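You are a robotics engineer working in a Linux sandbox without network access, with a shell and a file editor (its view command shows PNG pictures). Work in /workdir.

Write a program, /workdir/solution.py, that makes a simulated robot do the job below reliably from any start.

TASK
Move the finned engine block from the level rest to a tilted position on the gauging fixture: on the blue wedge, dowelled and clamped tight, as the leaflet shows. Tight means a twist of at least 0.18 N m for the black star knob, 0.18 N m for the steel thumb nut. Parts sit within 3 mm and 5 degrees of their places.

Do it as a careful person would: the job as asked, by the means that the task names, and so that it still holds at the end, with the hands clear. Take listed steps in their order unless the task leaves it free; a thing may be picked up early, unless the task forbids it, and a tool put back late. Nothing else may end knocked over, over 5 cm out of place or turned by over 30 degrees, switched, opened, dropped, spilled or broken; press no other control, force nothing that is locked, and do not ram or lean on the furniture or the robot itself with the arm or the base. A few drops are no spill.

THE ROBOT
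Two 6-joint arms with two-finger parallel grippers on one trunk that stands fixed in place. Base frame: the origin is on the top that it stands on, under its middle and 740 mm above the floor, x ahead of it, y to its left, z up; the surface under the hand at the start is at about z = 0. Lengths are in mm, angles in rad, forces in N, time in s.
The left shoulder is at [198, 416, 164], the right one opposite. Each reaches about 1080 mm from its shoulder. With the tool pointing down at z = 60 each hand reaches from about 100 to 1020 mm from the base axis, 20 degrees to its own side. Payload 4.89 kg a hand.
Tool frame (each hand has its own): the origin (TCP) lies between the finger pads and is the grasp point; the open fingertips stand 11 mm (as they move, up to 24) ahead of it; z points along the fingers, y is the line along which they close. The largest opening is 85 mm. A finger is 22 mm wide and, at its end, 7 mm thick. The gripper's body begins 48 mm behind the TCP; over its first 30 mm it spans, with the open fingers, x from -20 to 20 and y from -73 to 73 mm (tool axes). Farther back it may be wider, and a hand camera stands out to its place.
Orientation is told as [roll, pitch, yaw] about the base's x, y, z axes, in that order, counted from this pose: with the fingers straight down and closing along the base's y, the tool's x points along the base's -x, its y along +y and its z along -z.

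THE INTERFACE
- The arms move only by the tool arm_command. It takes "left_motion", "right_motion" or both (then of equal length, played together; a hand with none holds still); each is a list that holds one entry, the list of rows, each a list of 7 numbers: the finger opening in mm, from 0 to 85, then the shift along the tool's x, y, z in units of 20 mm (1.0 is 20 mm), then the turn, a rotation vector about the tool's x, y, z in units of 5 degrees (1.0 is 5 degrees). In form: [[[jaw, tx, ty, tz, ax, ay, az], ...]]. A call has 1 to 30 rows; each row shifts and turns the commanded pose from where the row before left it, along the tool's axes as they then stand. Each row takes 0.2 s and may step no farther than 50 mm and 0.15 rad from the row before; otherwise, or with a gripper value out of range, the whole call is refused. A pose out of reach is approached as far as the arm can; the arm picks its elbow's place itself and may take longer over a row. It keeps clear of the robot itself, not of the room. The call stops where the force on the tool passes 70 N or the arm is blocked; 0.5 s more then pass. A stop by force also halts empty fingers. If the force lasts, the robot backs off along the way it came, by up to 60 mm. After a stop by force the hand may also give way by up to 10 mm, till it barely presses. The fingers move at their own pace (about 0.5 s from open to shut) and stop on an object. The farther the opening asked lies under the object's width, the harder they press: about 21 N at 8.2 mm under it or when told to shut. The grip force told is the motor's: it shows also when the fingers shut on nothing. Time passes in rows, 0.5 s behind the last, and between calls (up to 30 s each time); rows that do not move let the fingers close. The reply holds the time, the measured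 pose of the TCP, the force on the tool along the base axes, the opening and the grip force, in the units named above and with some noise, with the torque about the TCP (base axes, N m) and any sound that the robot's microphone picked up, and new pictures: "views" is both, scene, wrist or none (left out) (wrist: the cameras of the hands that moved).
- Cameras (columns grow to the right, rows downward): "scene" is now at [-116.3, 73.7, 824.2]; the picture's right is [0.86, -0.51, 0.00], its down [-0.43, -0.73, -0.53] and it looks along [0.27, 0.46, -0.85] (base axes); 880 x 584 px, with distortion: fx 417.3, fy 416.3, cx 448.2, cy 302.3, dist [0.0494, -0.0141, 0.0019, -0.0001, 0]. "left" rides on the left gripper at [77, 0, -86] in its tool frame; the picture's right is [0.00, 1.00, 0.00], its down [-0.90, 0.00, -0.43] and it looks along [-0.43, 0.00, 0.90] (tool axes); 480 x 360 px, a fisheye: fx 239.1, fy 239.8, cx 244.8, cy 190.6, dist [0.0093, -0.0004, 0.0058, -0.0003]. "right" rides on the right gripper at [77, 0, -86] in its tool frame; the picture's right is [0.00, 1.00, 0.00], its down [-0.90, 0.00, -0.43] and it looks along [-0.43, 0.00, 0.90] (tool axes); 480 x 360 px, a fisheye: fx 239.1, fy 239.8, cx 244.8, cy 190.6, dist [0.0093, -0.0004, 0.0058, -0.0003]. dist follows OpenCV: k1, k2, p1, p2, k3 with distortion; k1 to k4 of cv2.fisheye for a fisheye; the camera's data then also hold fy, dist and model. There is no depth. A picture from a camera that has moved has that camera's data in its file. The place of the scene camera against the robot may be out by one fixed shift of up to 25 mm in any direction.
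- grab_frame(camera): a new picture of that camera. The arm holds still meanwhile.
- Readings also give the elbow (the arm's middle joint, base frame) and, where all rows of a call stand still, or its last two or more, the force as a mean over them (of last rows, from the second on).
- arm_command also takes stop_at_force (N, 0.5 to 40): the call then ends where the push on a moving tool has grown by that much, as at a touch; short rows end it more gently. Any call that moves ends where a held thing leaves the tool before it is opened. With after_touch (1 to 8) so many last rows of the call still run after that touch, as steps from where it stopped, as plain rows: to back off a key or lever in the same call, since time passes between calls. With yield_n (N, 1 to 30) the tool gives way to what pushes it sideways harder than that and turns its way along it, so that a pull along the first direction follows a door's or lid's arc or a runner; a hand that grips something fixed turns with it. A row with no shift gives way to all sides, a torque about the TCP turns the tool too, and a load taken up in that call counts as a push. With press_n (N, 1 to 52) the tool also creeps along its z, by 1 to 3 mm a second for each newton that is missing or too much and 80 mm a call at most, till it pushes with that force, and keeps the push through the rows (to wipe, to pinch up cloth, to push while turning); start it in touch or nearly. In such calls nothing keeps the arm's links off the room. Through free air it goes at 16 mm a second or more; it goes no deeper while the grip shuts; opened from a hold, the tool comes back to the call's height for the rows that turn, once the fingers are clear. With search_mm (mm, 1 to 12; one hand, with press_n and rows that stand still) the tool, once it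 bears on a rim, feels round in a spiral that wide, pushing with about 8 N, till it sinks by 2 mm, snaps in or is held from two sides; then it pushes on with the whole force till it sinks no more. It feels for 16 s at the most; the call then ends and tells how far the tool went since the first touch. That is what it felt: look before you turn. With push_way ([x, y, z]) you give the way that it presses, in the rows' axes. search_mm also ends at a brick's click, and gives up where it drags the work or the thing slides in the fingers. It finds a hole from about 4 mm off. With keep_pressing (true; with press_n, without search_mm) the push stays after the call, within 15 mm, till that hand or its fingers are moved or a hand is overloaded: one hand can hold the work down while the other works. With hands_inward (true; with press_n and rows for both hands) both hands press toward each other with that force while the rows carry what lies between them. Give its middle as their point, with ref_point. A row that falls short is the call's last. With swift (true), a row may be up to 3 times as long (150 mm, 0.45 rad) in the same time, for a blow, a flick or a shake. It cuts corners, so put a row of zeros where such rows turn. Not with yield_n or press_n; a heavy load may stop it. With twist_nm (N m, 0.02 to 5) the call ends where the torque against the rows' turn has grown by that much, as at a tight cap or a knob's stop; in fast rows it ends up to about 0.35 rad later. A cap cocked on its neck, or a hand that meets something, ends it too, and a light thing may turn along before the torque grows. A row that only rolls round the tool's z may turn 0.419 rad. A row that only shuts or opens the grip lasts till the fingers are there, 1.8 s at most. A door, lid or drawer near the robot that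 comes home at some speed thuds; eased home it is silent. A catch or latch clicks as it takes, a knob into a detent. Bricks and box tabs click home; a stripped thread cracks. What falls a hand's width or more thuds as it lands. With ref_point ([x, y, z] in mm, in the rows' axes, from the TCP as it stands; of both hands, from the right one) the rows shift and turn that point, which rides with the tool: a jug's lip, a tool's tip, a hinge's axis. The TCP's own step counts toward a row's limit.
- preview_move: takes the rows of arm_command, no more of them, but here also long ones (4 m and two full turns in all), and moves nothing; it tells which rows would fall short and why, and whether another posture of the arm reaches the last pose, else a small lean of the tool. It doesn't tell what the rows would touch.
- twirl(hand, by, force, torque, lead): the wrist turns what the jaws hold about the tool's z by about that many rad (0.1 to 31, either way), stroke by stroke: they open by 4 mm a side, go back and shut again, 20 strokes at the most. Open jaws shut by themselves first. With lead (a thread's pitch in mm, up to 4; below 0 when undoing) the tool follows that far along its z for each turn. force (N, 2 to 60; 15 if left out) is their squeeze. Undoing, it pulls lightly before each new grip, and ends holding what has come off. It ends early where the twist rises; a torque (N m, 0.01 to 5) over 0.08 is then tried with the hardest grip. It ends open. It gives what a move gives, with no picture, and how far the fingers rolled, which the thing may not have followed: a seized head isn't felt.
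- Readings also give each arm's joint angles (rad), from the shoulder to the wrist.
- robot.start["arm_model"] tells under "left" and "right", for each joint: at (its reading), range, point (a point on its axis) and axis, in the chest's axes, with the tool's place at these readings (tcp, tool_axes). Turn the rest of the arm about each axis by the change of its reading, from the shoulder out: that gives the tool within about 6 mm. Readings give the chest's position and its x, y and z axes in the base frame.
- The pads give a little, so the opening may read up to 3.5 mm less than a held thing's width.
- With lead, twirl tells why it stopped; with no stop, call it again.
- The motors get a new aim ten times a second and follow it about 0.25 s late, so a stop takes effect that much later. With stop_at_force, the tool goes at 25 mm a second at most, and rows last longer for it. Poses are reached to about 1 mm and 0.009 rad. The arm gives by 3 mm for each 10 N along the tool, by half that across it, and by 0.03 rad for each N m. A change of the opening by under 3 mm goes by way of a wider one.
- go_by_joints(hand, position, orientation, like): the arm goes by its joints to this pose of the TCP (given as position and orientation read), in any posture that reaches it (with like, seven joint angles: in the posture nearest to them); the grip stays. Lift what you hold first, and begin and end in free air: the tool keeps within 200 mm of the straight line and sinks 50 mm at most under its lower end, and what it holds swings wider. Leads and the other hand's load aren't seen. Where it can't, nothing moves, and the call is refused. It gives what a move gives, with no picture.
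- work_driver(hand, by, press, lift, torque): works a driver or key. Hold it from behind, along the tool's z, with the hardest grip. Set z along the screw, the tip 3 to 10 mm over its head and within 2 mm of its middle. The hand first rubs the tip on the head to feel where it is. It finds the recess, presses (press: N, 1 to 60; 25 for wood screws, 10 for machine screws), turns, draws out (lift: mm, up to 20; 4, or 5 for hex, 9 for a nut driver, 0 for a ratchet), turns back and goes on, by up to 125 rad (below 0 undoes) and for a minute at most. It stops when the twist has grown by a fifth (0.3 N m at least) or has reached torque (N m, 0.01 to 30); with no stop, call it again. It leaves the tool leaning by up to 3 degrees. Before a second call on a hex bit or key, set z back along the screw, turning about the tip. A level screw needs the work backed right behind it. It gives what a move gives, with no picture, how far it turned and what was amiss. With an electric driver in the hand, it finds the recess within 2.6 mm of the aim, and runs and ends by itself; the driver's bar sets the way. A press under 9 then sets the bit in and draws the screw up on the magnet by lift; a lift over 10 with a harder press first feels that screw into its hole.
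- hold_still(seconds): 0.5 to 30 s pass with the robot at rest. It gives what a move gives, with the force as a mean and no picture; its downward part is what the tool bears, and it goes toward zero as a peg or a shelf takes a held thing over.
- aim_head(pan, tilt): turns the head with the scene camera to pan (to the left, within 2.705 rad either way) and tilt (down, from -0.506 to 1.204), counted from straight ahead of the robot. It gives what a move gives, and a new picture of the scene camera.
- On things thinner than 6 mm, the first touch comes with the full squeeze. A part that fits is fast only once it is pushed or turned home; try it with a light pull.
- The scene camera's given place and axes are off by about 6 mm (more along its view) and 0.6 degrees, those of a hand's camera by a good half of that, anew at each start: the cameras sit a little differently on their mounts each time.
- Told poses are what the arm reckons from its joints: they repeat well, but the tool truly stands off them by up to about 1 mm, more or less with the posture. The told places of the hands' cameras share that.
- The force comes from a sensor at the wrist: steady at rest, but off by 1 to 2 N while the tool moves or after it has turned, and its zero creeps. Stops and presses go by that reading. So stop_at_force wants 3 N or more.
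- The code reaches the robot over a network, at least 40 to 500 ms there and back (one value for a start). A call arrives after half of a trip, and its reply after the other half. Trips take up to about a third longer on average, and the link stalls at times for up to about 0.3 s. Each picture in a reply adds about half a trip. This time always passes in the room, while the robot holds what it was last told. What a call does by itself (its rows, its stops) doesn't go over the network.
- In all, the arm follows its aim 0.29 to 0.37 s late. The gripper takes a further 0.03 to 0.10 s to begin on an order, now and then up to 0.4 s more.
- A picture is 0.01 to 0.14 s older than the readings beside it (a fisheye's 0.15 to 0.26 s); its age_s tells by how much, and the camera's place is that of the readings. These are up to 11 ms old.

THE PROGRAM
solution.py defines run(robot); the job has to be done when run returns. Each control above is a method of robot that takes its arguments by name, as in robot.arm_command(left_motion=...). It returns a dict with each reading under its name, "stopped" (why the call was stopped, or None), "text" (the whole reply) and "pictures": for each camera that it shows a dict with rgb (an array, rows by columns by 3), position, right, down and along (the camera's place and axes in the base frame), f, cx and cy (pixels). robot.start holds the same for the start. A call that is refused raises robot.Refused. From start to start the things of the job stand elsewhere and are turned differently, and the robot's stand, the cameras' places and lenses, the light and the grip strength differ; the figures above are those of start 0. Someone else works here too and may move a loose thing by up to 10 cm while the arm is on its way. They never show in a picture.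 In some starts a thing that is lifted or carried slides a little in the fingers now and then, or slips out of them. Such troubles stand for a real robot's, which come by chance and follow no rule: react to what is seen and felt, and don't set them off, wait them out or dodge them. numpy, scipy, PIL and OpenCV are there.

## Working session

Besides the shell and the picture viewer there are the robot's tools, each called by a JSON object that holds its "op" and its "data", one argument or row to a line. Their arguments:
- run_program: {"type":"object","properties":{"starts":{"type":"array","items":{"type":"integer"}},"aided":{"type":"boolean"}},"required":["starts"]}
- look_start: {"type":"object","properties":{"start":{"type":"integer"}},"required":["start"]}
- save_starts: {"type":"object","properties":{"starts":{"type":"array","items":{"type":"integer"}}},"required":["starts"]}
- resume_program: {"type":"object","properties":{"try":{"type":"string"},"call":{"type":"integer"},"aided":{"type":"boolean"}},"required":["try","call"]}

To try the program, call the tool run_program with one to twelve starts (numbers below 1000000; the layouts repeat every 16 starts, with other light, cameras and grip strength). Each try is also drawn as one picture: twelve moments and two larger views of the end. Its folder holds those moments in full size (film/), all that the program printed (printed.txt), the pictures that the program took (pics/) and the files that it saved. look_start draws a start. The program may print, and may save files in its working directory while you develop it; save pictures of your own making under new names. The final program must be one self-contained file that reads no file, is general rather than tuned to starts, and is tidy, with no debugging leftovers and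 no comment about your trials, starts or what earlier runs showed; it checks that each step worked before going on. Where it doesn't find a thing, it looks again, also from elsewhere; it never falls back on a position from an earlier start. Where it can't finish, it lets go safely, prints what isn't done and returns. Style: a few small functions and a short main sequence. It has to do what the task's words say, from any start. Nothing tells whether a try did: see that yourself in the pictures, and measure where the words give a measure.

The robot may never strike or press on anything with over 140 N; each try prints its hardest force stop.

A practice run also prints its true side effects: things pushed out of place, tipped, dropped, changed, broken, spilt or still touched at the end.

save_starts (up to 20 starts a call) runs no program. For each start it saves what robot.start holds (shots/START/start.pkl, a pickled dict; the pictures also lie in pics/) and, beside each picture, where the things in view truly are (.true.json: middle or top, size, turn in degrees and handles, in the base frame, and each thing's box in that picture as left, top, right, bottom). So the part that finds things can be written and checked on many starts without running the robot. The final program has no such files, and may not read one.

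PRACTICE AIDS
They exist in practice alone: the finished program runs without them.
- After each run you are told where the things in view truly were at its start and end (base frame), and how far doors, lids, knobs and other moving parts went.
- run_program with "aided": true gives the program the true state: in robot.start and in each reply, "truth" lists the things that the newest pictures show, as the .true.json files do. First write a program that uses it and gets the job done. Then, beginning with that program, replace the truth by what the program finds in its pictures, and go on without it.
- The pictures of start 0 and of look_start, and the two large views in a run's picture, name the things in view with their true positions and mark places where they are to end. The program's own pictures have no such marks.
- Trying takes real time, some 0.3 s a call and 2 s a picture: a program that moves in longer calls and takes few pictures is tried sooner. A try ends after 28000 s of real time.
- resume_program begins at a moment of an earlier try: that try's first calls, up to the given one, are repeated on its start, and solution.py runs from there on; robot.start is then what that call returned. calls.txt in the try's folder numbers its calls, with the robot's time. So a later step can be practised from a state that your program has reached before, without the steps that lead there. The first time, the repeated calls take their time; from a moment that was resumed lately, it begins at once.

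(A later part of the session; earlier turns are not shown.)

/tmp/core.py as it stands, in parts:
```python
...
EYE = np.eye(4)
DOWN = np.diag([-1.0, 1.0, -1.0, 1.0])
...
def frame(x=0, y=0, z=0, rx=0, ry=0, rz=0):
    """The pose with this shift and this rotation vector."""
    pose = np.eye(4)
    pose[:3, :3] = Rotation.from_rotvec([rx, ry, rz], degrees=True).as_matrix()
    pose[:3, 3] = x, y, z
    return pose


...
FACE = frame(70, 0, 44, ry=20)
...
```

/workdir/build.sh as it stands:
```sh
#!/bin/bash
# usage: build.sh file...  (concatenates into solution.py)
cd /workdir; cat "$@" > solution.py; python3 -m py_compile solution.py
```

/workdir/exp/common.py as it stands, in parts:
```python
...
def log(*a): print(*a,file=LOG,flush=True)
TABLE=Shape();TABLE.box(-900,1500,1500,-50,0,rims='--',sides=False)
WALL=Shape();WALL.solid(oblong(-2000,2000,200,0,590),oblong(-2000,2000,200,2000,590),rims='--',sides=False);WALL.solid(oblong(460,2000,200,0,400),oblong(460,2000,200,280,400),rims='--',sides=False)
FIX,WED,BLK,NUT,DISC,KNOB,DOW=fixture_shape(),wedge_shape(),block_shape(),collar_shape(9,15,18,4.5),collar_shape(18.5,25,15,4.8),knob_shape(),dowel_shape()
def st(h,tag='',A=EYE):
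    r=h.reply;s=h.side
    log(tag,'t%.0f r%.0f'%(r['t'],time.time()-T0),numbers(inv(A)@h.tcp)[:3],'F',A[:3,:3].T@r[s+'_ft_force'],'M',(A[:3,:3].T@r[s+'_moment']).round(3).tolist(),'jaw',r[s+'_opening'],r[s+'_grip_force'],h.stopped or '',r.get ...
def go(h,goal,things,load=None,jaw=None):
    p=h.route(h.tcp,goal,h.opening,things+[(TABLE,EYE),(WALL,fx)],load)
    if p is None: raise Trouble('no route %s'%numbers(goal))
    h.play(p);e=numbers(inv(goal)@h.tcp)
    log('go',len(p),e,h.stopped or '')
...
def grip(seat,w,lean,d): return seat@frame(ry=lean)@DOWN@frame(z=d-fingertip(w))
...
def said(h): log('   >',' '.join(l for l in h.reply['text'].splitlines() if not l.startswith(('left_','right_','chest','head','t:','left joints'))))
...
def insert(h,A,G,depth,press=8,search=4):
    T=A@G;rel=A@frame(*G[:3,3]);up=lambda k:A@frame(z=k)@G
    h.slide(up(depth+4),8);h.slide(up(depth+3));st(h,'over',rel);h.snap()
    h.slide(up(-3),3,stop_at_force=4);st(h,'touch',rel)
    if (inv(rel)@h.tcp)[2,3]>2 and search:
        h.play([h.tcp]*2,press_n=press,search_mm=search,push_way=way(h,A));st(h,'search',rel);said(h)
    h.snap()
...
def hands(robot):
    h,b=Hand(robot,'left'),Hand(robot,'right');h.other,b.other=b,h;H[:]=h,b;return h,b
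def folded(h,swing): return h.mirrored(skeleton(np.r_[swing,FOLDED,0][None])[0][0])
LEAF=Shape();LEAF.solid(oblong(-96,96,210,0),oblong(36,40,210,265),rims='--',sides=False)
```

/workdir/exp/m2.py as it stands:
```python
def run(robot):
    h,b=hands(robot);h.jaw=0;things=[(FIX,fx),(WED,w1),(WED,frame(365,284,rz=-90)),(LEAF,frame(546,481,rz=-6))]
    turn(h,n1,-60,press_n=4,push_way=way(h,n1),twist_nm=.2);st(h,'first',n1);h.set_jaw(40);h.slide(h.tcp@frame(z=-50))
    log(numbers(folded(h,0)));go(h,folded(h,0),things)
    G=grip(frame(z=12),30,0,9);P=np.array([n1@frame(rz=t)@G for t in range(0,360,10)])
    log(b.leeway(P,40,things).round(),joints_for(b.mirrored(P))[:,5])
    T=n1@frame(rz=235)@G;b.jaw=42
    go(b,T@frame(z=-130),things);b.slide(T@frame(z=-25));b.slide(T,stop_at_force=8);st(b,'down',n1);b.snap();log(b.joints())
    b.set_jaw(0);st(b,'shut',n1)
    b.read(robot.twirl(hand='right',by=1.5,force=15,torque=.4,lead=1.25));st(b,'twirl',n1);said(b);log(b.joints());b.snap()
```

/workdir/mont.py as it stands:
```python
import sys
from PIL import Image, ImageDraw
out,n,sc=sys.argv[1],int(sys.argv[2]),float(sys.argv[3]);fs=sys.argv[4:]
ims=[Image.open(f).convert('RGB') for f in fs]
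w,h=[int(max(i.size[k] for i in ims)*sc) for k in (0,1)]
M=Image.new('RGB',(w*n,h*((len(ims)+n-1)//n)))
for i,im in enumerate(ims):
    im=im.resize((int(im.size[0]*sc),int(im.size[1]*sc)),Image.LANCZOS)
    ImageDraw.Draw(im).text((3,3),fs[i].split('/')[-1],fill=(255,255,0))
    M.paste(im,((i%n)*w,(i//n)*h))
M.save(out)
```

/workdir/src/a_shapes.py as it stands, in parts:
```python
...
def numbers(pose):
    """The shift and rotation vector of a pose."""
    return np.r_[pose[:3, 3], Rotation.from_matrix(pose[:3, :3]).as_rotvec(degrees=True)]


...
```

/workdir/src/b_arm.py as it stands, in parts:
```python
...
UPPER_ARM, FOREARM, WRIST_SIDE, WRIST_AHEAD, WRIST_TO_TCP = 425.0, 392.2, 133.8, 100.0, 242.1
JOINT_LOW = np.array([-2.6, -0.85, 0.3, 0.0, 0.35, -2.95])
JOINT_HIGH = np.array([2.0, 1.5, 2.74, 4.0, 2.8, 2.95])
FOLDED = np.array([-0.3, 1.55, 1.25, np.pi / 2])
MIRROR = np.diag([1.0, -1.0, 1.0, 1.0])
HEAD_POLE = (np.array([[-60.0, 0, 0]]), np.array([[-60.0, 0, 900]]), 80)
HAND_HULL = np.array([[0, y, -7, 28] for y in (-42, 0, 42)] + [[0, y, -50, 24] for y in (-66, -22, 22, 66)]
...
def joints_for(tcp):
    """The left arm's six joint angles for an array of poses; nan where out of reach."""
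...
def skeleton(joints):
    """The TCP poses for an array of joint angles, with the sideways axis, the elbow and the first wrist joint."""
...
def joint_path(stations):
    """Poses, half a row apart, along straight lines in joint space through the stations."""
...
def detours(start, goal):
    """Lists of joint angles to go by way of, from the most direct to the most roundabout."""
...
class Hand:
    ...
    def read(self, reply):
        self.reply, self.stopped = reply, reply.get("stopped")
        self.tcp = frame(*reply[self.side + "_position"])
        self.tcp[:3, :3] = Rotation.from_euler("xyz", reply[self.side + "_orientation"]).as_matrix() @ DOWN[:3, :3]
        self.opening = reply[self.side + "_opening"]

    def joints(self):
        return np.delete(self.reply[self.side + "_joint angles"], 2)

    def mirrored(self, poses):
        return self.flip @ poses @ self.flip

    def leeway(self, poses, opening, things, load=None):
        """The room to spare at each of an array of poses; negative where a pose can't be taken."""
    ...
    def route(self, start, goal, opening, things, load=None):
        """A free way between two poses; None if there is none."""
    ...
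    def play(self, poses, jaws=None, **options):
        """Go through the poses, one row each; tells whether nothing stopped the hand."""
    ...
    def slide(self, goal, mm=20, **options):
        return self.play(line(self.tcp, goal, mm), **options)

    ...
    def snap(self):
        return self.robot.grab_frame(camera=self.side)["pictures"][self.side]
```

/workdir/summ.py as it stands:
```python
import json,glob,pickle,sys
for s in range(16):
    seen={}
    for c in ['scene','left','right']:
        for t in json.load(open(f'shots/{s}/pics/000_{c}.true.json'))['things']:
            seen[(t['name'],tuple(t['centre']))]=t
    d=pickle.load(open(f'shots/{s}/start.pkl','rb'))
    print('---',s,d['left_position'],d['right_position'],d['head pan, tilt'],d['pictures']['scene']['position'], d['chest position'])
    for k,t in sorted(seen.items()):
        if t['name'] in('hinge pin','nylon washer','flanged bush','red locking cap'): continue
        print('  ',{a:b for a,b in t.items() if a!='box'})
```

```bash
cd /workdir && cat runs/015_start2/log.txt; cat > /tmp/t.py <<'E'
exec(open('/workdir/off.py').read())
import os;os.chdir('/tmp')
exec(open('/workdir/exp/common.py').read())
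class R: pass
def mk(jl,jr):
    r=R();r.start={}
    for s,j,fl in(('left',jl,EYE),('right',jr,MIRROR)):
        T=fl@skeleton(np.array(j)[None])[0][0]@fl
        r.start[s+'_position']=T[:3,3];r.start[s+'_orientation']=Rotation.from_matrix(T[:3,:3]@DOWN[:3,:3]).as_euler('xyz');r.start[s+'_opening']=85;r.start[s+'_joint angles']=np.insert(j,2,0)
    return hands(r)
jr=joints_for(MIRROR@frame(200,-760,380,rz=-90)@DOWN@MIRROR);print(jr)
h,b=mk(np.r_[0,FOLDED,0],jr)
things=[(FIX,fx),(WED,w1),(WED,frame(365,284,rz=-90)),(LEAF,frame(546,481,rz=-6)),(TABLE,EYE),(WALL,fx)]
G=grip(frame(z=12),30,0,9);T=n1@frame(rz=235)@G@frame(z=-130)
print(b.leeway(np.array([b.tcp,T]),85,things),joints_for(b.mirrored(T)))
ends=b.mirrored(np.array([b.tcp,T]))
for d in detours(*ends):
    st_=np.array([joints_for(ends[0]),*d,joints_for(ends[1])])
    if np.isfinite(st_).all():
        p=b.mirrored(joint_path(st_));L=b.leeway(p,85,things);print(len(st_),len(p),L.min(),L.argmin(),p[L.argmin()][:3,3])
    else: print('nan')
E
python3 /tmp/t.py
```

```text
first t64 r6 [ 6.5  3.3 35.5] F [ 3.1 -2.2  1.1] M [-0.17, 0.26, 0.09] jaw 28.7 19.2  
[406.6  286.2  451.59   0.   180.    -0.  ]
go 12 [ 0.1  -0.6  -0.61 -0.23 -0.11  0.11] 
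[-11.  -9.  -5.   2.   4.   4.   4.   2.  -2.  -0.  -2.   2.   4.   4.   4.   4.   4.   4.   4.   4.   4.   4.   4.   4.   4.   2.  -2.  -0.  -2.   2.   4.   4.   4.
 -99. -99.  -9.] [ 2.72  2.54  2.37  2.19  2.02  1.84  1.67  1.49  1.32  1.14  0.97  0.8   0.62  0.45  0.27  0.1  -0.08 -0.25 -0.43 -0.6  -0.77 -0.95 -1.12 -1.3  -1.47 -1.65 -1.82 -2.
 -2.17 -2.35 -2.52 -2.69 -2.87 -3.04  3.06  2.89]
[-1.55 -0.35  1.77  1.42  1.57  0.02]
[ 21.   -65.24] [ 1.14  0.96  0.58  1.53  1.57 -1.39]
2 130 -85.76363676278221 120 [419.75 324.63 214.25]
4 134 -85.76363676278221 122 [419.75 324.63 214.25]
nan
nan
4 134 -85.76363676278221 122 [419.75 324.63 214.25]
nan
nan
4 134 -85.76363676278221 122 [419.75 324.63 214.25]
nan
nan
4 134 -109.62328139226534 129 [285. 400. 240.]
nan
nan
nan
nan
nan
6 110 -78.1142588863771 104 [273.46 374.56 225.07]
6 110 -78.1142588863771 104 [273.46 374.56 225.07]
6 110 -78.1142588863771 104 [273.46 374.56 225.07]
6 110 -109.62328139226534 105 [285. 400. 240.]
nan
```

```bash
cd /workdir && sed -i 's/folded(h,0)/folded(h,-1.0)/g; s/frame(z=-130)/frame(z=-110)/' exp/m2.py && sed -i 's/np.r_\[0,FOLDED,0\]/np.r_[-1.0,FOLDED,0]/; s/z=-130/z=-110/' /tmp/t.py && python3 /tmp/t.py && ./build.sh src/a_shapes.py src/b_arm.py exp/common.py exp/m2.py
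```

```text
[-1.55 -0.35  1.77  1.42  1.57  0.02]
[ 21.   -23.23] [ 1.14  0.96  0.63  1.59  1.57 -1.39]
2 130 -58.0 60 [ 675.37 -462.01  360.72]
4 134 -58.0 62 [ 675.37 -462.01  360.72]
nan
nan
4 134 -58.0 62 [ 675.37 -462.01  360.72]
nan
nan
4 134 -58.0 63 [ 679.52 -450.16  368.32]
nan
nan
4 136 -58.0 61 [ 677.35 -463.41  402.66]
nan
nan
nan
nan
nan
6 112 -37.51741785373436 93 [213.03 241.32 358.07]
6 112 -37.51741785373436 93 [213.03 241.32 358.07]
6 110 -36.88877709773004 91 [207.55 229.23 376.8 ]
6 112 -34.93964026211749 89 [201.98 216.96 420.42]
nan
```

```bash
cd /workdir && cat > /tmp/t2.py <<'E'
exec(open('/tmp/t.py').read().split('jr=joints_for')[0])
for FOLDED in (np.array([-0.3, 1.55, 1.25, np.pi / 2]),np.array([-.5,1.2,.7,np.pi/2]),np.array([-.6,1.4,.8,np.pi/2])):
  print(FOLDED,skeleton(np.r_[0,FOLDED,0][None])[0][0][:3,3])
  for sw in (0.3,0,-.3,-.6):
    out=[]
    for dx,dy in((0,0),(-50,0),(0,-400)):
        fx=frame(285+dx,560+dy,rz=-90);w1=fx@frame(z=16);n1=w1@frame(160,0,8);k1=w1@FACE@frame(z=88)
        h,b=mk(np.r_[sw,FOLDED,0],np.r_[-1.57,FOLDED,0])
        things=[(FIX,fx),(WED,w1),(WED,frame(365+dx,284+dy,rz=-90)),(LEAF,frame(546+dx,481+dy,rz=-6)),(TABLE,EYE),(WALL,fx)]
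        for A,G,th,hov in((n1,grip(frame(z=12),30,0,9),things,110),(k1,grip(frame(z=20),36,0,9),things+[(BLK,w1@FACE)],50)):
            P=np.array([A@frame(rz=t)@G for t in range(0,360,10)]);L=np.minimum(b.leeway(P,44,th),b.leeway(P@frame(z=-hov),44,th))
            i=18;T=P[i]@frame(z=-hov);p=b.route(b.tcp,T,44,th)
            out.append((int((L>1).sum()),int(b.leeway(T[None],44,th)[0]),None if p is None else (len(p),int(b.leeway(p,44,th).min()))))
    print(sw,out)
E
python3 /tmp/t2.py
```

```text
[-0.3   1.55  1.25  1.57] [406.6  286.2  451.59]
0.3 [(0, -47, None), (0, -63, None), (0, -44, None), (0, -67, None), (23, 21, (38, 21)), (34, 21, (38, 21))]
0 [(0, -46, None), (0, -33, None), (0, -32, None), (0, -22, None), (23, 21, (38, 21)), (34, 21, (38, 21))]
-0.3 [(24, 3, None), (34, 13, None), (0, -15, None), (0, 0, None), (23, 21, (38, 21)), (34, 21, (38, 21))]
-0.6 [(20, 3, None), (34, 13, None), (0, -15, None), (0, 0, None), (23, 21, (38, 21)), (34, 21, (38, 21))]
[-0.5   1.2   0.7   1.57] [208.91 286.2  594.84]
0.3 [(24, 3, None), (34, 13, None), (0, -15, None), (0, 0, None), (23, 21, (35, 17)), (34, 21, (36, 21))]
0 [(24, 3, None), (34, 13, None), (0, -15, None), (0, 0, None), (23, 21, (35, 17)), (34, 21, (36, 21))]
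-0.3 [(24, 3, None), (34, 13, None), (0, -15, None), (0, 0, None), (23, 21, (35, 17)), (34, 21, (36, 21))]
-0.6 [(20, 3, None), (34, 13, None), (0, -15, None), (0, 0, None), (23, 21, (35, 17)), (34, 21, (36, 21))]
[-0.6   1.4   0.8   1.57] [201.37 286.2  545.92]
0.3 [(24, 3, None), (34, 13, None), (0, -15, None), (0, 0, None), (23, 21, (36, 18)), (34, 21, (35, 21))]
0 [(24, 3, None), (34, 13, None), (0, -15, None), (0, 0, None), (23, 21, (36, 18)), (34, 21, (35, 21))]
-0.3 [(24, 3, None), (34, 13, None), (0, -15, None), (0, 0, None), (23, 21, (36, 18)), (34, 21, (35, 21))]
-0.6 [(20, 3, None), (34, 13, None), (0, -15, None), (0, 0, None), (23, 21, (36, 18)), (34, 21, (35, 21))]
```

```bash
cd /workdir && cat exp/selfcol.py | head -40; ls runs/009_start3 runs/008_start6; head -c 1500 runs/009_start3/printed.txt; python3 summ.py 2>/dev/null | grep -A12 -E '^(start )?6\b' | head -30
```

```text
import sys;sys.path.insert(0,'/workdir')
from lib import *
import json,re,collections
D=json.load(open('/workdir/runs/009_start3/selfcol.json'))
C=collections.Counter();B=[]
for far,near,R,jaw,t in D:
    m=re.search(r'\(row (\d): (.*?); short by ([\d.]+) mm and ([\d.]+)',t)
    if not m: C['ok']+=1;continue
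    C[m[1]+m[2]]+=1
    if m[1]=='5' and 'body' in m[2] or 'itself' in m[2]:
        far,near,R=map(np.array,(far,near,R));p=near+(far-near)/420*float(m[3]);B.append((p,R,jaw,ik(p,R),float(m[4])))
print(C)
import pickle;pickle.dump(B,open('/workdir/exp/bound.pkl','wb'))
Q=np.array([b[3] for b in B]);W=np.array([b[0]-242*b[1][:,2]-[60,420,0] for b in B]);P=np.array([b[0]-[60,420,0] for b in B])
from scipy.optimize import least_squares
print(len(B),np.percentile([b[4] for b in B],[50,90,99]),np.percentile(Q[:,2],[0,10,50,90,100]))
Rm=np.array([b[1] for b in B]);Pp=np.array([b[0] for b in B]);J=np.array([b[2] for b in B])
z=np.array([0,0,1.]);q0,q1,q3,q4,q5,q6=Q.T[:,:,None];f=np.c_[np.cos(q0),-np.sin(q0),0*q0];l=np.cross(f,z);b=np.array([60,420,164.])+0*f
up=np.sin(q1)*f+np.cos(q1)*z;el=b+425*up;fo=np.sin(q1+q3)*f+np.cos(q1+q3)*z;w1=el+392.2*fo;a=q1+q3-q4;e=np.cos(a)*f-np.sin(a)*z;w=w1+133.8*l+100*e;tz=Rm[:,:,2];tx=Rm[:,:,0];ty=Rm[:,:,1]
def sd(A,Bb,C,Dd):
    t=np.linspace(0,1,25)[None,:,None];X=A[:,None]+(Bb-A)[:,None]*t;d=(Dd-C)[:,None]
    s=np.clip(((X-C[:,None])*d).sum(-1)/((d*d).sum(-1)+1e-9),0,1);return np.linalg.norm(X-C[:,None]-s[...,None]*d,axis=-1).min(1)
print(np.histogram(Q[:,2],np.arange(2.2,2.85,.04)))
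x0=dict(bz=25,br=60,s1=140,sr=70,ur=60,u0=60,a0=0,a1=80,ar=60,e0=-10,e1=60,er=55,t0=-10,t1=90,tr=55,g1=160,gr=55,cx=82,cz=-93,cr=28,fy=45,fz=-50,fr2=36,ty=10,tz=10,tr2=20,q3=279,oy=60,oy2=0)
def gaps(v):
    X=dict(zip(x0,v));F=dict(base=(b-164*z,b+X['bz']*z,X['br']),sh=(b,b+X['s1']*l,X['sr']),up=(b+138*l+X['u0']*up,el+138*l,X['ur']))
    jj=J[:,None]
    M=dict(w1=(w1+X['a0']*l,w1+X['a1']*l,X['ar']),w2=(w1+133.8*l+X['e0']*e,w1+133.8*l+X['e1']*e,X['er']),w3=(w+X['t0']*tz,w+X['t1']*tz,X['tr']),gr=(w+100*tz,w+X['g1']*tz,X['gr']),cam=(Pp+X['cx']*tx+X['cz']*tz,Pp+X['cz']*tz,X['cr']),fin=(Pp+X['fz']*tz+X['fy']*ty,Pp+X['fz']*tz-X['fy']*ty,X['fr2']),tip=(Pp+X['tz']*tz+(X['ty']+30+X['oy2']*(jj-57)/55)*ty,Pp+X['tz']*tz-(X['ty']+30+X['oy2']*(jj-57)/55)*ty,X['tr2']))
    G={(i,k):sd(m[0],m[1],n[0],n[1])-m[2]-n[2] for i,m in M.items() for k,n in F.items()};G['q3']=(X['q3']/100-Q[:,2])*400
    return G
v0=np.array(list(x0.values()),float)
def res(v): return np.r_[np.min(list(gaps(v).values()),0),(v-v0)*.1]
print(np.percentile(res(v0)[:len(B)],[1,10,50,90,99]).round(1))
s=least_squares(lambda d:res(v0+d-100),100+0*v0,loss='soft_l1',f_scale=2,diff_step=1e-3);s.x=v0+s.x-100;G=gaps(s.x)
print(dict(zip(x0,s.x.round().tolist())));r=res(s.x)[:len(B)];print(np.percentile(r,[0,1,10,50,90,99,100]).round(1))
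k=np.argmin(list(G.values()),0)
for i,n in enumerate(G):
    if (k==i).any(): print(n,(k==i).sum(),np.percentile(r[k==i],[0,10,50,90,100]).round(1))
np.set_printoptions(suppress=True,precision=2,linewidth=150)
for i in np.argsort(-r)[:22]: print(r[i].round(),Q[i],Pp[i].round(),list(G)[k[i]],J[i].round())
runs/008_start6:
calls.txt
film
film.png
pics
printed.txt
solution.py

runs/009_start3:
calls.txt
film
film.png
pics
printed.txt
selfcol.json
solution.py
```

View /workdir/runs/015_start2/film.png

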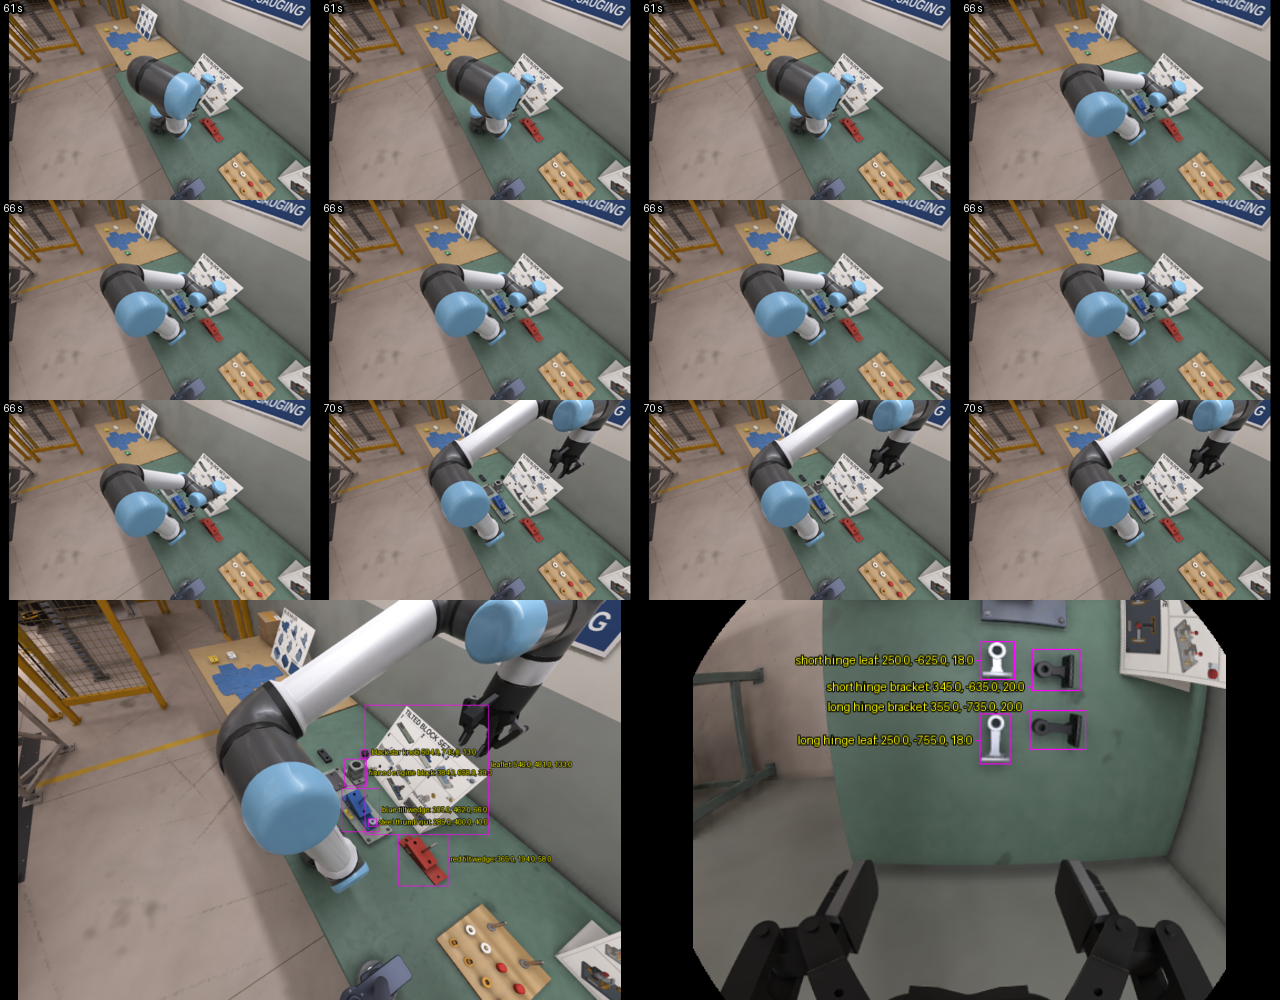

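```bash
cd /workdir && python3 - <<'E'
s=open('src/b_arm.py').read()
s=s.replace('FOLDED = np.array([-0.3, 1.55, 1.25, np.pi / 2])','FOLDED = np.array([-0.55, 1.3, 0.75, np.pi / 2])')
open('src/b_arm.py','w').write(s)
E
cat > exp/m3.py <<'E'
def prev(h,poses):
    steps=[numbers(inv(a)@b) for a,b in zip([h.tcp,*poses],poses)]
    r=h.robot.preview_move(**{h.side+'_motion':[[[85.,*(s[:3]/20).tolist(),*(s[3:]/5).tolist()] for s in steps]]})
    return r['text'].replace('\n',' ')[:400]
def run(robot):
    global fx
    h,b=hands(robot);fx=frame(235,560,rz=-90)
    log(h.joints(),b.joints())
    go(b,folded(b,0),[]);go(h,folded(h,0),[]);log(h.joints(),b.joints())
    go(b,folded(b,.6),[]);log(b.joints());b.snap()
    T=frame(330,330,230,rz=90)@DOWN
    log(joints_for(b.mirrored(T)));b.play(b.mirrored(joint_path([b.joints(),joints_for(b.mirrored(T))]))[1::2]);log(b.stopped,b.joints());b.snap()
    for z in (160,50):
      for y in (400,460):
        g=frame(60,y,z,rz=90)@DOWN
        log(z,y,prev(b,[frame(330,y,z,rz=90)@DOWN,g]))
    for x in (260,235,210):
        log(x,prev(b,[frame(x,400,160,rz=90)@DOWN,frame(x,400,50,rz=90)@DOWN]),joints_for(b.mirrored(frame(x,400,160,rz=90)@DOWN)))
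    h.slide(h.tcp@frame(rx=0));
    robot.aim_head(pan=0,tilt=1.2)
    go(h,frame(330,200,560,rz=-60)@frame(ry=-60)@DOWN,[]) if 0 else 0
E
./build.sh src/a_shapes.py src/b_arm.py exp/common.py exp/m3.py; python3 mont.py pics/m.png 4 0.7 shots/0/pics/*right.png shots/6/pics/*right.png shots/15/pics/*right.png shots/15/pics/*left.png
```

```text
(no output)
```

{"op": "run_program", "data": {
  "starts": [6]
}}

```text
start 6: the program ran to its end; ended at 22 s after 15 calls; force stops 0; side effects: none; picture: runs/016_start6/film.png
truly, at the start (base frame, mm): blue tilt wedge middle [210.0, 187.0, 50.0], turned -90.0 degrees; steel dowel middle [226.0, 963.0, 18.0], turned 96.0 degrees; steel dowel middle [389.0, 600.0, 18.0], turned 68.0 degrees; finned engine block middle [441.0, 760.0, 28.0], turned -86.0 degrees; brass clamp disc middle [75.0, 765.0, 8.0], turned -72.0 degrees; steel thumb nut middle [504.0, 825.0, 9.0], turned 38.0 degrees; black star knob middle [301.0, 848.0, 13.0], turned 117.0 degrees; hinge pin middle [335.0, -63.0, 47.0], turned -90.0 degrees; nylon washer middle [270.0, -37.0, 21.0], turned -90.0 degrees; hinge pin middle [335.0, -167.0, 47.0], turned -90.0 degrees; nylon washer middle [270.0, -89.0, 21.0], turned -90.0 degrees; red tilt wedge middle [315.0, 194.0, 58.0], turned -90.0 degrees; peg board middle [270.0, -115.0, 13.0], turned -90.0 degrees; red locking cap middle [270.0, -141.0, 18.0], turned 0.0 degrees; dowel holder middle [341.0, 752.0, 8.0], turned -78.0 degrees; flanged bush middle [205.0, -37.0, 18.0], turned -90.0 degrees
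truly, at the end (base frame, mm): blue tilt wedge middle [210.0, 187.0, 50.0], turned -90.0 degrees; steel dowel middle [226.0, 963.0, 18.0], turned 96.0 degrees; steel dowel middle [389.0, 600.0, 18.0], turned 68.0 degrees; finned engine block middle [441.0, 760.0, 28.0], turned -86.0 degrees; brass clamp disc middle [75.0, 765.0, 8.0], turned -72.0 degrees; steel thumb nut middle [504.0, 825.0, 9.0], turned 38.0 degrees; black star knob middle [301.0, 848.0, 13.0], turned 117.0 degrees; red tilt wedge middle [315.0, 194.0, 58.0], turned -90.0 degrees; leaflet middle [565.0, 513.0, 133.0], turned -87.0 degrees; nylon washer middle [270.0, -37.0, 21.0], turned -90.0 degrees; hinge pin middle [335.0, -63.0, 47.0], turned -90.0 degrees; flanged bush middle [205.0, -37.0, 18.0], turned -90.0 degrees
```

```bash
cd /workdir && cat runs/016_start6/log.txt; ls runs/016_start6/pics; python3 mont.py pics/m.png 2 1 runs/016_start6/pics/*right.png
```

```text
[-1.54  0.04  1.66  1.7   1.57 -1.54] [0.61 0.27 1.51 1.78 1.57 0.61]
go 18 [ 0.4  -1.1   0.09 -0.11 -0.17 -0.  ] 
go 27 [ 0.2   0.1   0.19 -0.   -0.11  0.  ] 
[ 0.   -0.55  1.3   0.75  1.57  0.  ] [-0.01 -0.56  1.3   0.75  1.57 -0.01]
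go 5 [-0.11 -0.21 -0.51  0.    0.11 -0.23] 
[ 0.6  -0.55  1.3   0.75  1.57 -0.01]
[ 1.06  0.76  0.81  1.57  1.57 -0.51]
None [ 1.06  0.76  0.81  1.57  1.57 -0.51]
160 400 right hand would fall short: row 2 (row 2: the arm would meet the other arm; short by 153.0 mm and 0.0 rad; no clear posture reaches the last pose from here)
160 460 right hand would fall short: row 1, 2 (row 1: joint 3 at its end (1 is at the shoulder); short by 38.0 mm and 0.0 rad; no clear posture reaches the last pose from here)
50 400 right hand would fall short: row 2 (row 2: the arm would meet the robot's body; short by 156.0 mm and 0.0 rad; no clear posture reaches the last pose from here)
50 460 right hand would fall short: row 2 (row 2: the arm would meet the robot's body; short by 155.0 mm and 0.0 rad; no clear posture reaches the last pose from here)
260 every row is in reach [ 1.17  0.93  0.68  1.61  1.57 -0.4 ]
235 every row is in reach [ 1.2   0.91  0.71  1.63  1.57 -0.37]
210 right hand would fall short: row 1, 2 (row 1: the arm would meet the other arm; short by 5.0 mm and 0.0 rad; no clear posture reaches the last pose from here; it does with the tool turned by [0.367, 0.367, 0.0] rad about the base axes) [ 1.23  0.89  0.75  1.64  1.57 -0.34]
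000_left.json
000_left.png
000_right.json
000_right.png
000_scene.json
000_scene.png
005_right.json
005_right.png
008_right.json
008_right.png
017_scene.json
017_scene.png
```

View /workdir/pics/m.png

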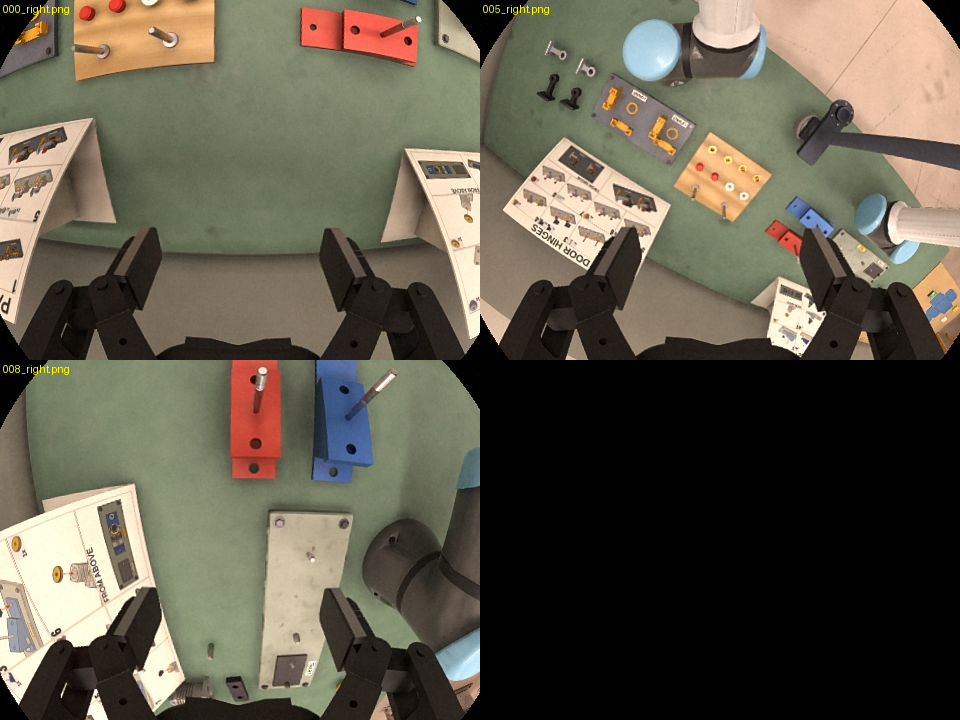

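```bash
cd /workdir && sed -i 's/np.array(\[\[-60.0, 0, 900\]\]), 80)/np.array([[-60.0, 0, 900]]), 52)/; s/JOINT_LOW = np.array(\[-2.6, -0.85, 0.3,/JOINT_LOW = np.array([-2.6, -0.85, 0.38,/' src/b_arm.py && sed -i 's/for FOLDED in .*/for FOLDED in (FOLDED,):/' /tmp/t2.py && python3 /tmp/t2.py; sed -i 's/folded(h,-1.0)/folded(h,0)/g' exp/m2.py;  ./build.sh src/a_shapes.py src/b_arm.py exp/common.py exp/m2.py
```

```text
[-0.55  1.3   0.75  1.57] [205.2  286.2  571.19]
0.3 [(24, 21, None), (34, 21, None), (20, 5, None), (33, 21, None), (23, 21, (36, 21)), (34, 21, (36, 21))]
0 [(24, 21, None), (34, 21, None), (20, 5, None), (33, 21, None), (23, 21, (36, 21)), (34, 21, (36, 21))]
-0.3 [(24, 21, None), (34, 21, None), (17, 5, None), (33, 21, None), (23, 21, (36, 21)), (34, 21, (36, 21))]
-0.6 [(20, 21, None), (34, 21, None), (0, -2, None), (33, 21, None), (23, 21, (36, 21)), (34, 21, (36, 21))]
```

```bash
cd /workdir && sed -i 's/np.r_\[-1.0,FOLDED,0\]/np.r_[0,FOLDED,0]/; s/^jr=joints_for.*/jr=joints_for;jr=np.r_[-1.57,FOLDED,0]/' /tmp/t.py && python3 /tmp/t.py | tail -6
```

```text
nan
6 124 -73.05041975625339 102 [207.9  230.01 416.84]
6 124 -73.05041975625339 102 [207.9  230.01 416.84]
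6 122 -79.33094643763945 101 [208.05 230.35 425.66]
6 126 -100.65625873650416 103 [215.72 247.25 446.43]
nan
```

```bash
cd /workdir && sed -i 's/for sw in (0.3,0,-.3,-.6):/for sw,s2 in ((1.,1.),(.8,.8),(.6,.6),(1.,0),(1.2,0)):/; s/np.r_\[-1.57,FOLDED,0\]/np.r_[s2,FOLDED,0]/; s/print(sw,out)/print(sw,s2,out)/' /tmp/t2.py && python3 /tmp/t2.py
```

```text
[-0.55  1.3   0.75  1.57] [205.2  286.2  571.19]
1.0 1.0 [(24, 21, (27, 21)), (34, 21, (24, 21)), (20, 5, (26, 5)), (33, 21, (24, 21)), (23, 21, (19, 21)), (34, 21, (19, 21))]
0.8 0.8 [(24, 21, (27, 21)), (34, 21, (25, 21)), (20, 5, (27, 5)), (33, 21, (25, 21)), (23, 21, (18, 21)), (34, 21, (18, 21))]
0.6 0.6 [(24, 21, (29, 21)), (34, 21, (27, 21)), (20, 5, (29, 5)), (33, 21, (27, 21)), (23, 21, (18, 21)), (34, 21, (17, 21))]
1.0 0 [(24, 21, (37, 21)), (34, 21, (35, 21)), (20, 5, (37, 5)), (33, 21, (36, 21)), (23, 21, (18, 21)), (34, 21, (16, 21))]
1.2 0 [(24, 21, (37, 21)), (34, 21, (35, 21)), (20, 5, (37, 5)), (33, 21, (36, 21)), (23, 21, (18, 21)), (34, 21, (16, 21))]
```

```bash
cd /workdir && sed -i 's/folded(h,0)/folded(h,.8)/g' exp/m2.py;  ./build.sh src/a_shapes.py src/b_arm.py exp/common.py exp/m2.py
```

```text
(no output)
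```

{"op": "resume_program", "data": {
  "try": "012_start2",
  "call": 35
}}

```text
start 2: the program crashed; ended at 71 s after 4 calls; force stops 0; side effects: none; picture: runs/017_start2/film.png
truly, at the start (base frame, mm): blue tilt wedge middle [260.0, 187.0, 50.0], turned -90.0 degrees; steel dowel middle [163.0, 714.0, 18.0], turned -36.0 degrees; steel dowel middle [195.0, 674.0, 18.0], turned 22.0 degrees; finned engine block middle [384.0, 658.0, 39.0], turned 87.0 degrees; brass clamp disc middle [205.0, 791.0, 8.0], turned 100.0 degrees; steel thumb nut middle [193.0, 894.0, 9.0], turned -135.0 degrees; black star knob middle [504.0, 749.0, 13.0], turned 162.0 degrees; hinge pin middle [385.0, -63.0, 47.0], turned -90.0 degrees; dowel holder middle [330.0, 840.0, 8.0], turned -90.0 degrees; nylon washer middle [320.0, -37.0, 21.0], turned -90.0 degrees; hinge pin middle [385.0, -167.0, 47.0], turned -90.0 degrees; nylon washer middle [320.0, -89.0, 21.0], turned -90.0 degrees; red locking cap middle [320.0, -141.0, 18.0], turned 0.0 degrees; peg board middle [320.0, -115.0, 13.0], turned -90.0 degrees; flanged bush middle [255.0, -37.0, 18.0], turned -90.0 degrees; red tilt wedge middle [365.0, 194.0, 58.0], turned -90.0 degrees
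truly, at the end (base frame, mm): blue tilt wedge middle [285.0, 462.0, 66.0], turned -90.0 degrees; steel dowel middle [163.0, 714.0, 18.0], turned -36.0 degrees; steel dowel middle [195.0, 674.0, 18.0], turned 22.0 degrees; finned engine block middle [384.0, 658.0, 39.0], turned 87.0 degrees; brass clamp disc middle [205.0, 791.0, 8.0], turned 100.0 degrees; steel thumb nut middle [285.0, 400.0, 40.0], turned 135.0 degrees; black star knob middle [504.0, 749.0, 13.0], turned 162.0 degrees; long hinge leaf middle [250.0, -755.0, 18.0], turned 180.0 degrees; short hinge leaf middle [250.0, -625.0, 18.0], turned -180.0 degrees; long hinge bracket middle [355.0, -735.0, 20.0], turned -90.0 degrees; short hinge bracket middle [345.0, -635.0, 20.0], turned -90.0 degrees
Traceback (most recent call last):
  File "solution.py", line 472, in run
    go(b,T@frame(z=-110),things);b.slide(T@frame(z=-25));b.slide(T,stop_at_force=8);st(b,'down',n1);b.snap();log(b.joints())
    ~~^^^^^^^^^^^^^^^^^^^^^^^^^^
  File "solution.py", line 426, in go
    if p is None: raise Trouble('no route %s'%numbers(goal))
                  ^^^^^^^^^^^^^^^^^^^^^^^^^^^^^^^^^^^^^^^^^^
<run_path>.Trouble: no route [285.   400.   160.75 171.67 -54.13   0.  ]
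```

```bash
cd /workdir && sed -i 's/np.r_\[0,FOLDED,0\]/np.r_[0.8,FOLDED,0]/; s/^jr=joints_for.*/jr=np.array([-1.55,-.35,1.77,1.42,1.57,.02])/' /tmp/t.py && python3 /tmp/t.py | tail -6;  cat runs/017_start2/log.txt
```

```text
nan
6 140 -13.752420242665835 113 [181.04 170.8  466.39]
6 140 -13.752420242665835 113 [181.04 170.8  466.39]
6 138 -14.530280511977367 112 [180.14 168.81 475.45]
6 142 -99.0 134 [281.68 392.68 254.91]
nan
first t64 r6 [ 6.5  3.3 35.5] F [ 3.1 -2.2  1.1] M [-0.17, 0.26, 0.09] jaw 28.7 19.2  
[  65.18  222.62  571.19  -70.1  -165.79    0.  ]
go 19 [ 0.59 -0.65  0.09 -0.11 -0.11  0.06] 
[-11.  -9.  -5.   2.   4.   4.   4.   2.  -2.  -0.  -2.   2.   4.   4.   4.   4.   4.   4.   4.   4.   4.   4.   4.   4.   4.   2.  -2.  -0.  -2.   2.   4.   4.   4.
 -99. -99.  -9.] [ 2.72  2.54  2.37  2.19  2.02  1.84  1.67  1.49  1.32  1.14  0.97  0.8   0.62  0.45  0.27  0.1  -0.08 -0.25 -0.43 -0.6  -0.77 -0.95 -1.12 -1.3  -1.47 -1.65 -1.82 -2.
 -2.17 -2.35 -2.52 -2.69 -2.87 -3.04  3.06  2.89]
```

```bash
cd /workdir && sed -i 's/log(numbers(folded(h,.8)));go(h,folded(h,.8),things)/go(h,folded(h,1.0),things);go(b,folded(b,1.0),things)/' exp/m2.py;  ./build.sh src/a_shapes.py src/b_arm.py exp/common.py exp/m2.py; sed -i 's/np.r_\[0.8,FOLDED,0\]/np.r_[1.0,FOLDED,0]/; s/^jr=np.*/jr=np.r_[1.0,FOLDED,0]/' /tmp/t.py && python3 /tmp/t.py | head -4
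```

```text
[21.   15.44] [ 1.14  0.96  0.63  1.59  1.57 -1.39]
2 54 15.443991624107264 53 [285.   400.   160.75]
4 58 15.443991624107264 55 [285.   400.   160.75]
nan
```

{"op": "resume_program", "data": {
  "try": "012_start2",
  "call": 35
}}

```text
start 2: the program ran to its end; ended at 105 s after 12 calls; force stops 0; side effects: none; picture: runs/018_start2/film.png
truly, at the start (base frame, mm): blue tilt wedge middle [260.0, 187.0, 50.0], turned -90.0 degrees; steel dowel middle [163.0, 714.0, 18.0], turned -36.0 degrees; steel dowel middle [195.0, 674.0, 18.0], turned 22.0 degrees; finned engine block middle [384.0, 658.0, 39.0], turned 87.0 degrees; brass clamp disc middle [205.0, 791.0, 8.0], turned 100.0 degrees; steel thumb nut middle [193.0, 894.0, 9.0], turned -135.0 degrees; black star knob middle [504.0, 749.0, 13.0], turned 162.0 degrees; hinge pin middle [385.0, -63.0, 47.0], turned -90.0 degrees; dowel holder middle [330.0, 840.0, 8.0], turned -90.0 degrees; nylon washer middle [320.0, -37.0, 21.0], turned -90.0 degrees; hinge pin middle [385.0, -167.0, 47.0], turned -90.0 degrees; nylon washer middle [320.0, -89.0, 21.0], turned -90.0 degrees; red locking cap middle [320.0, -141.0, 18.0], turned 0.0 degrees; peg board middle [320.0, -115.0, 13.0], turned -90.0 degrees; flanged bush middle [255.0, -37.0, 18.0], turned -90.0 degrees; red tilt wedge middle [365.0, 194.0, 58.0], turned -90.0 degrees
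truly, at the end (base frame, mm): blue tilt wedge middle [285.0, 462.0, 66.0], turned -90.0 degrees; steel dowel middle [163.0, 714.0, 18.0], turned -36.0 degrees; steel dowel middle [195.0, 674.0, 18.0], turned 22.0 degrees; finned engine block middle [384.0, 658.0, 39.0], turned 87.0 degrees; brass clamp disc middle [205.0, 791.0, 8.0], turned 100.0 degrees; steel thumb nut middle [285.0, 400.0, 40.0], turned 37.0 degrees; black star knob middle [504.0, 749.0, 13.0], turned 162.0 degrees; red tilt wedge middle [365.0, 194.0, 58.0], turned -90.0 degrees; leaflet middle [546.0, 481.0, 133.0], turned -96.0 degrees; nylon washer middle [320.0, -37.0, 21.0], turned -90.0 degrees; dowel holder middle [330.0, 840.0, 8.0], turned -90.0 degrees
```

```bash
cd /workdir && tail -12 runs/018_start2/log.txt; tail -5 runs/018_start2/calls.txt; ls runs/018_start2/pics | tail; python3 mont.py pics/m.png 2 1.3 $(ls runs/018_start2/pics/*right.png | tail -2)
```

```text
go 20 [ 0.29 -0.13 -0.01 -0.11 -0.    0.23] 
go 29 [ 0.49 -0.48 -0.71  0.   -0.29  0.  ] 
[-11.  -9.  -5.   2.   4.   4.   4.   2.  -2.  -0.  -2.   2.   4.   4.   4.   4.   4.   4.   4.   4.   4.   4.   4.   4.   4.   2.  -2.  -0.  -2.   2.   4.   4.   4.
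 -99. -99.  -9.] [ 2.72  2.54  2.37  2.19  2.02  1.84  1.67  1.49  1.32  1.14  0.97  0.8   0.62  0.45  0.27  0.1  -0.08 -0.25 -0.43 -0.6  -0.77 -0.95 -1.12 -1.3  -1.47 -1.65 -1.82 -2.
 -2.17 -2.35 -2.52 -2.69 -2.87 -3.04  3.06  2.89]
go 27 [-0.81  2.15  2.65 -0.34  0.12 -0.3 ] 
down t88 r27 [ 0.1 -0.  26.6] F [-0.2  0.2  0. ] M [-0.04, -0.03, 0.01] jaw 41.7 0.1  
[ 1.14  1.01  0.82  1.83  1.56 -1.39]
shut t90 r31 [-0.2  0.5 27. ] F [-2.8  1.4  0.1] M [-0.05, -0.05, 0.02] jaw 29.2 20.4  
twirl t105 r48 [ 1.4 -0.  29. ] F [ 0.1 -0.4 -0.9] M [0.02, -0.04, -0.02] jaw 43.5 0.0  
   > fingers rolled: 1.501 strokes: 2
[ 1.15  1.    0.82  1.83  1.58 -0.4 ]
43 87.5 s arm_command
44 87.6 s grab_frame
45 89.5 s arm_command
46 104.9 s twirl
47 105.0 s grab_frame
046_left.json
046_left.png
058_right.json
058_right.png
063_right.json
063_right.png
```

View /workdir/pics/m.png

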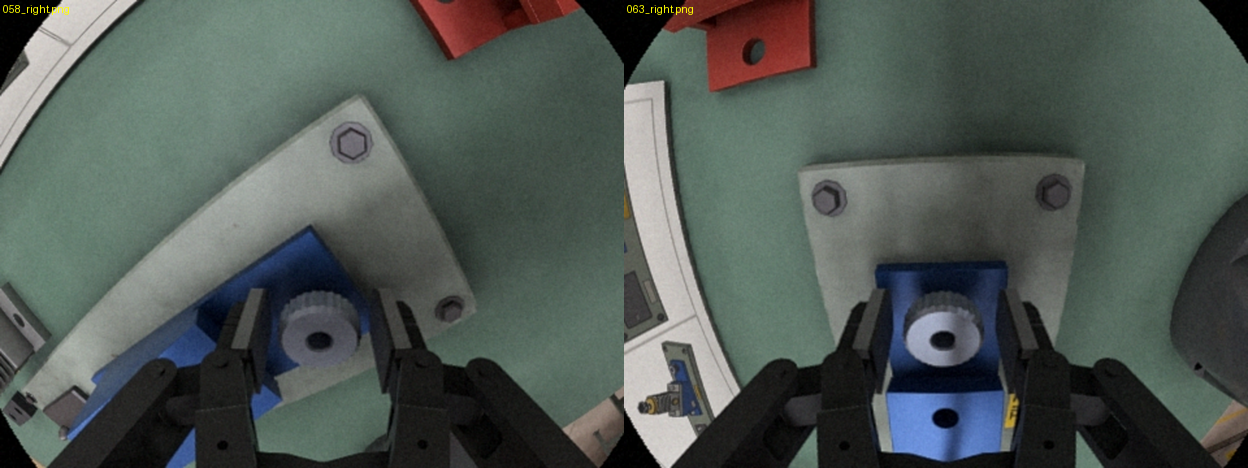

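```bash
cd /workdir && cat > exp/m2.py <<'E'
def run(robot):
    h,b=hands(robot);b.jaw=42
    def tw(by,yaw,**o):
        z=(inv(n1)@b.tcp)[2,3]
        if yaw: b.slide(n1@frame(z=max(z-2,20),rz=yaw)@DOWN)
        a=b.joints()[5];b.read(robot.twirl(hand='right',by=by,**{**dict(force=15,torque=.4,lead=1.25),**o}));st(b,'twirl %g from %.2f to %.2f'%(by,a,b.joints()[5]),n1);said(b)
    tw(1.0,235);tw(1.2,235);tw(2.2,235);tw(1,0);tw(8,235);b.snap()
E
./build.sh src/a_shapes.py src/b_arm.py exp/common.py exp/m2.py
```

```text
(no output)
```

{"op": "resume_program", "data": {
  "try": "018_start2",
  "call": 47
}}

```text
start 2: the program ran to its end; ended at 237 s after 10 calls; force stops 0; side effects: none; picture: runs/019_start2/film.png
truly, at the start (base frame, mm): blue tilt wedge middle [260.0, 187.0, 50.0], turned -90.0 degrees; steel dowel middle [163.0, 714.0, 18.0], turned -36.0 degrees; steel dowel middle [195.0, 674.0, 18.0], turned 22.0 degrees; finned engine block middle [384.0, 658.0, 39.0], turned 87.0 degrees; brass clamp disc middle [205.0, 791.0, 8.0], turned 100.0 degrees; steel thumb nut middle [193.0, 894.0, 9.0], turned -135.0 degrees; black star knob middle [504.0, 749.0, 13.0], turned 162.0 degrees; hinge pin middle [385.0, -63.0, 47.0], turned -90.0 degrees; dowel holder middle [330.0, 840.0, 8.0], turned -90.0 degrees; nylon washer middle [320.0, -37.0, 21.0], turned -90.0 degrees; hinge pin middle [385.0, -167.0, 47.0], turned -90.0 degrees; nylon washer middle [320.0, -89.0, 21.0], turned -90.0 degrees; red locking cap middle [320.0, -141.0, 18.0], turned 0.0 degrees; peg board middle [320.0, -115.0, 13.0], turned -90.0 degrees; flanged bush middle [255.0, -37.0, 18.0], turned -90.0 degrees; red tilt wedge middle [365.0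, 194.0, 58.0], turned -90.0 degrees
truly, at the end (base frame, mm): blue tilt wedge middle [286.0, 462.0, 66.0], turned -90.0 degrees; steel dowel middle [163.0, 714.0, 18.0], turned -36.0 degrees; steel dowel middle [195.0, 674.0, 18.0], turned 22.0 degrees; finned engine block middle [384.0, 658.0, 39.0], turned 87.0 degrees; brass clamp disc middle [205.0, 791.0, 8.0], turned 100.0 degrees; steel thumb nut middle [285.0, 400.0, 37.0], turned 31.0 degrees; black star knob middle [504.0, 749.0, 13.0], turned 162.0 degrees; red tilt wedge middle [365.0, 194.0, 58.0], turned -90.0 degrees; leaflet middle [546.0, 481.0, 133.0], turned -96.0 degrees; nylon washer middle [320.0, -37.0, 21.0], turned -90.0 degrees; dowel holder middle [330.0, 840.0, 8.0], turned -90.0 degrees
```

```bash
cd /workdir && cat runs/019_start2/log.txt; tail -11 runs/019_start2/calls.txt
```

```text
twirl 1 from -1.39 to -0.83 t123 r69 [ 0.   0.5 28.7] F [ 0.6 -0.  -0.3] M [-0.01, 0.07, -0.01] jaw 43.5 0.1  
   > fingers rolled: 0.995 strokes: 2
twirl 1.2 from -1.39 to -0.19 t132 r81 [ 0.2  0.4 28. ] F [ 2.7 -2.1 -1.1] M [0.21, 0.23, 0.04] jaw 44.4 0.1  
   > fingers rolled: 1.204 strokes: 2
twirl 2.2 from -1.38 to 0.23 t153 r103 [ 0.2  0.2 28.7] F [ 0.5 -1.6 -1.7] M [0.16, -0.03, -0.03] jaw 44.4 0.1  
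   > fingers rolled: 2.199 strokes: 3
twirl 1 from 0.23 to 0.87 t168 r121 [-0.3  0.8 29.2] F [ 0.8 -2.6 -1.9] M [0.25, -0.04, -0.03] jaw 44.4 0.1  
   > fingers rolled: 0.995 strokes: 2
twirl 8 from -1.39 to 2.93 t236 r167 [-0.4  0.6 34.6] F [ 1.3 -5.1 -4.2] M [0.51, -0.14, -0.07] jaw 67.7 0.0  
   > fingers rolled: 7.173 strokes: 7
47 105.0 s grab_frame
48 107.9 s arm_command
49 122.9 s twirl
50 124.9 s arm_command
51 132.5 s twirl
52 135.6 s arm_command
53 153.1 s twirl
54 168.2 s twirl
55 173.3 s arm_command
56 236.5 s twirl
57 236.6 s grab_frame
```

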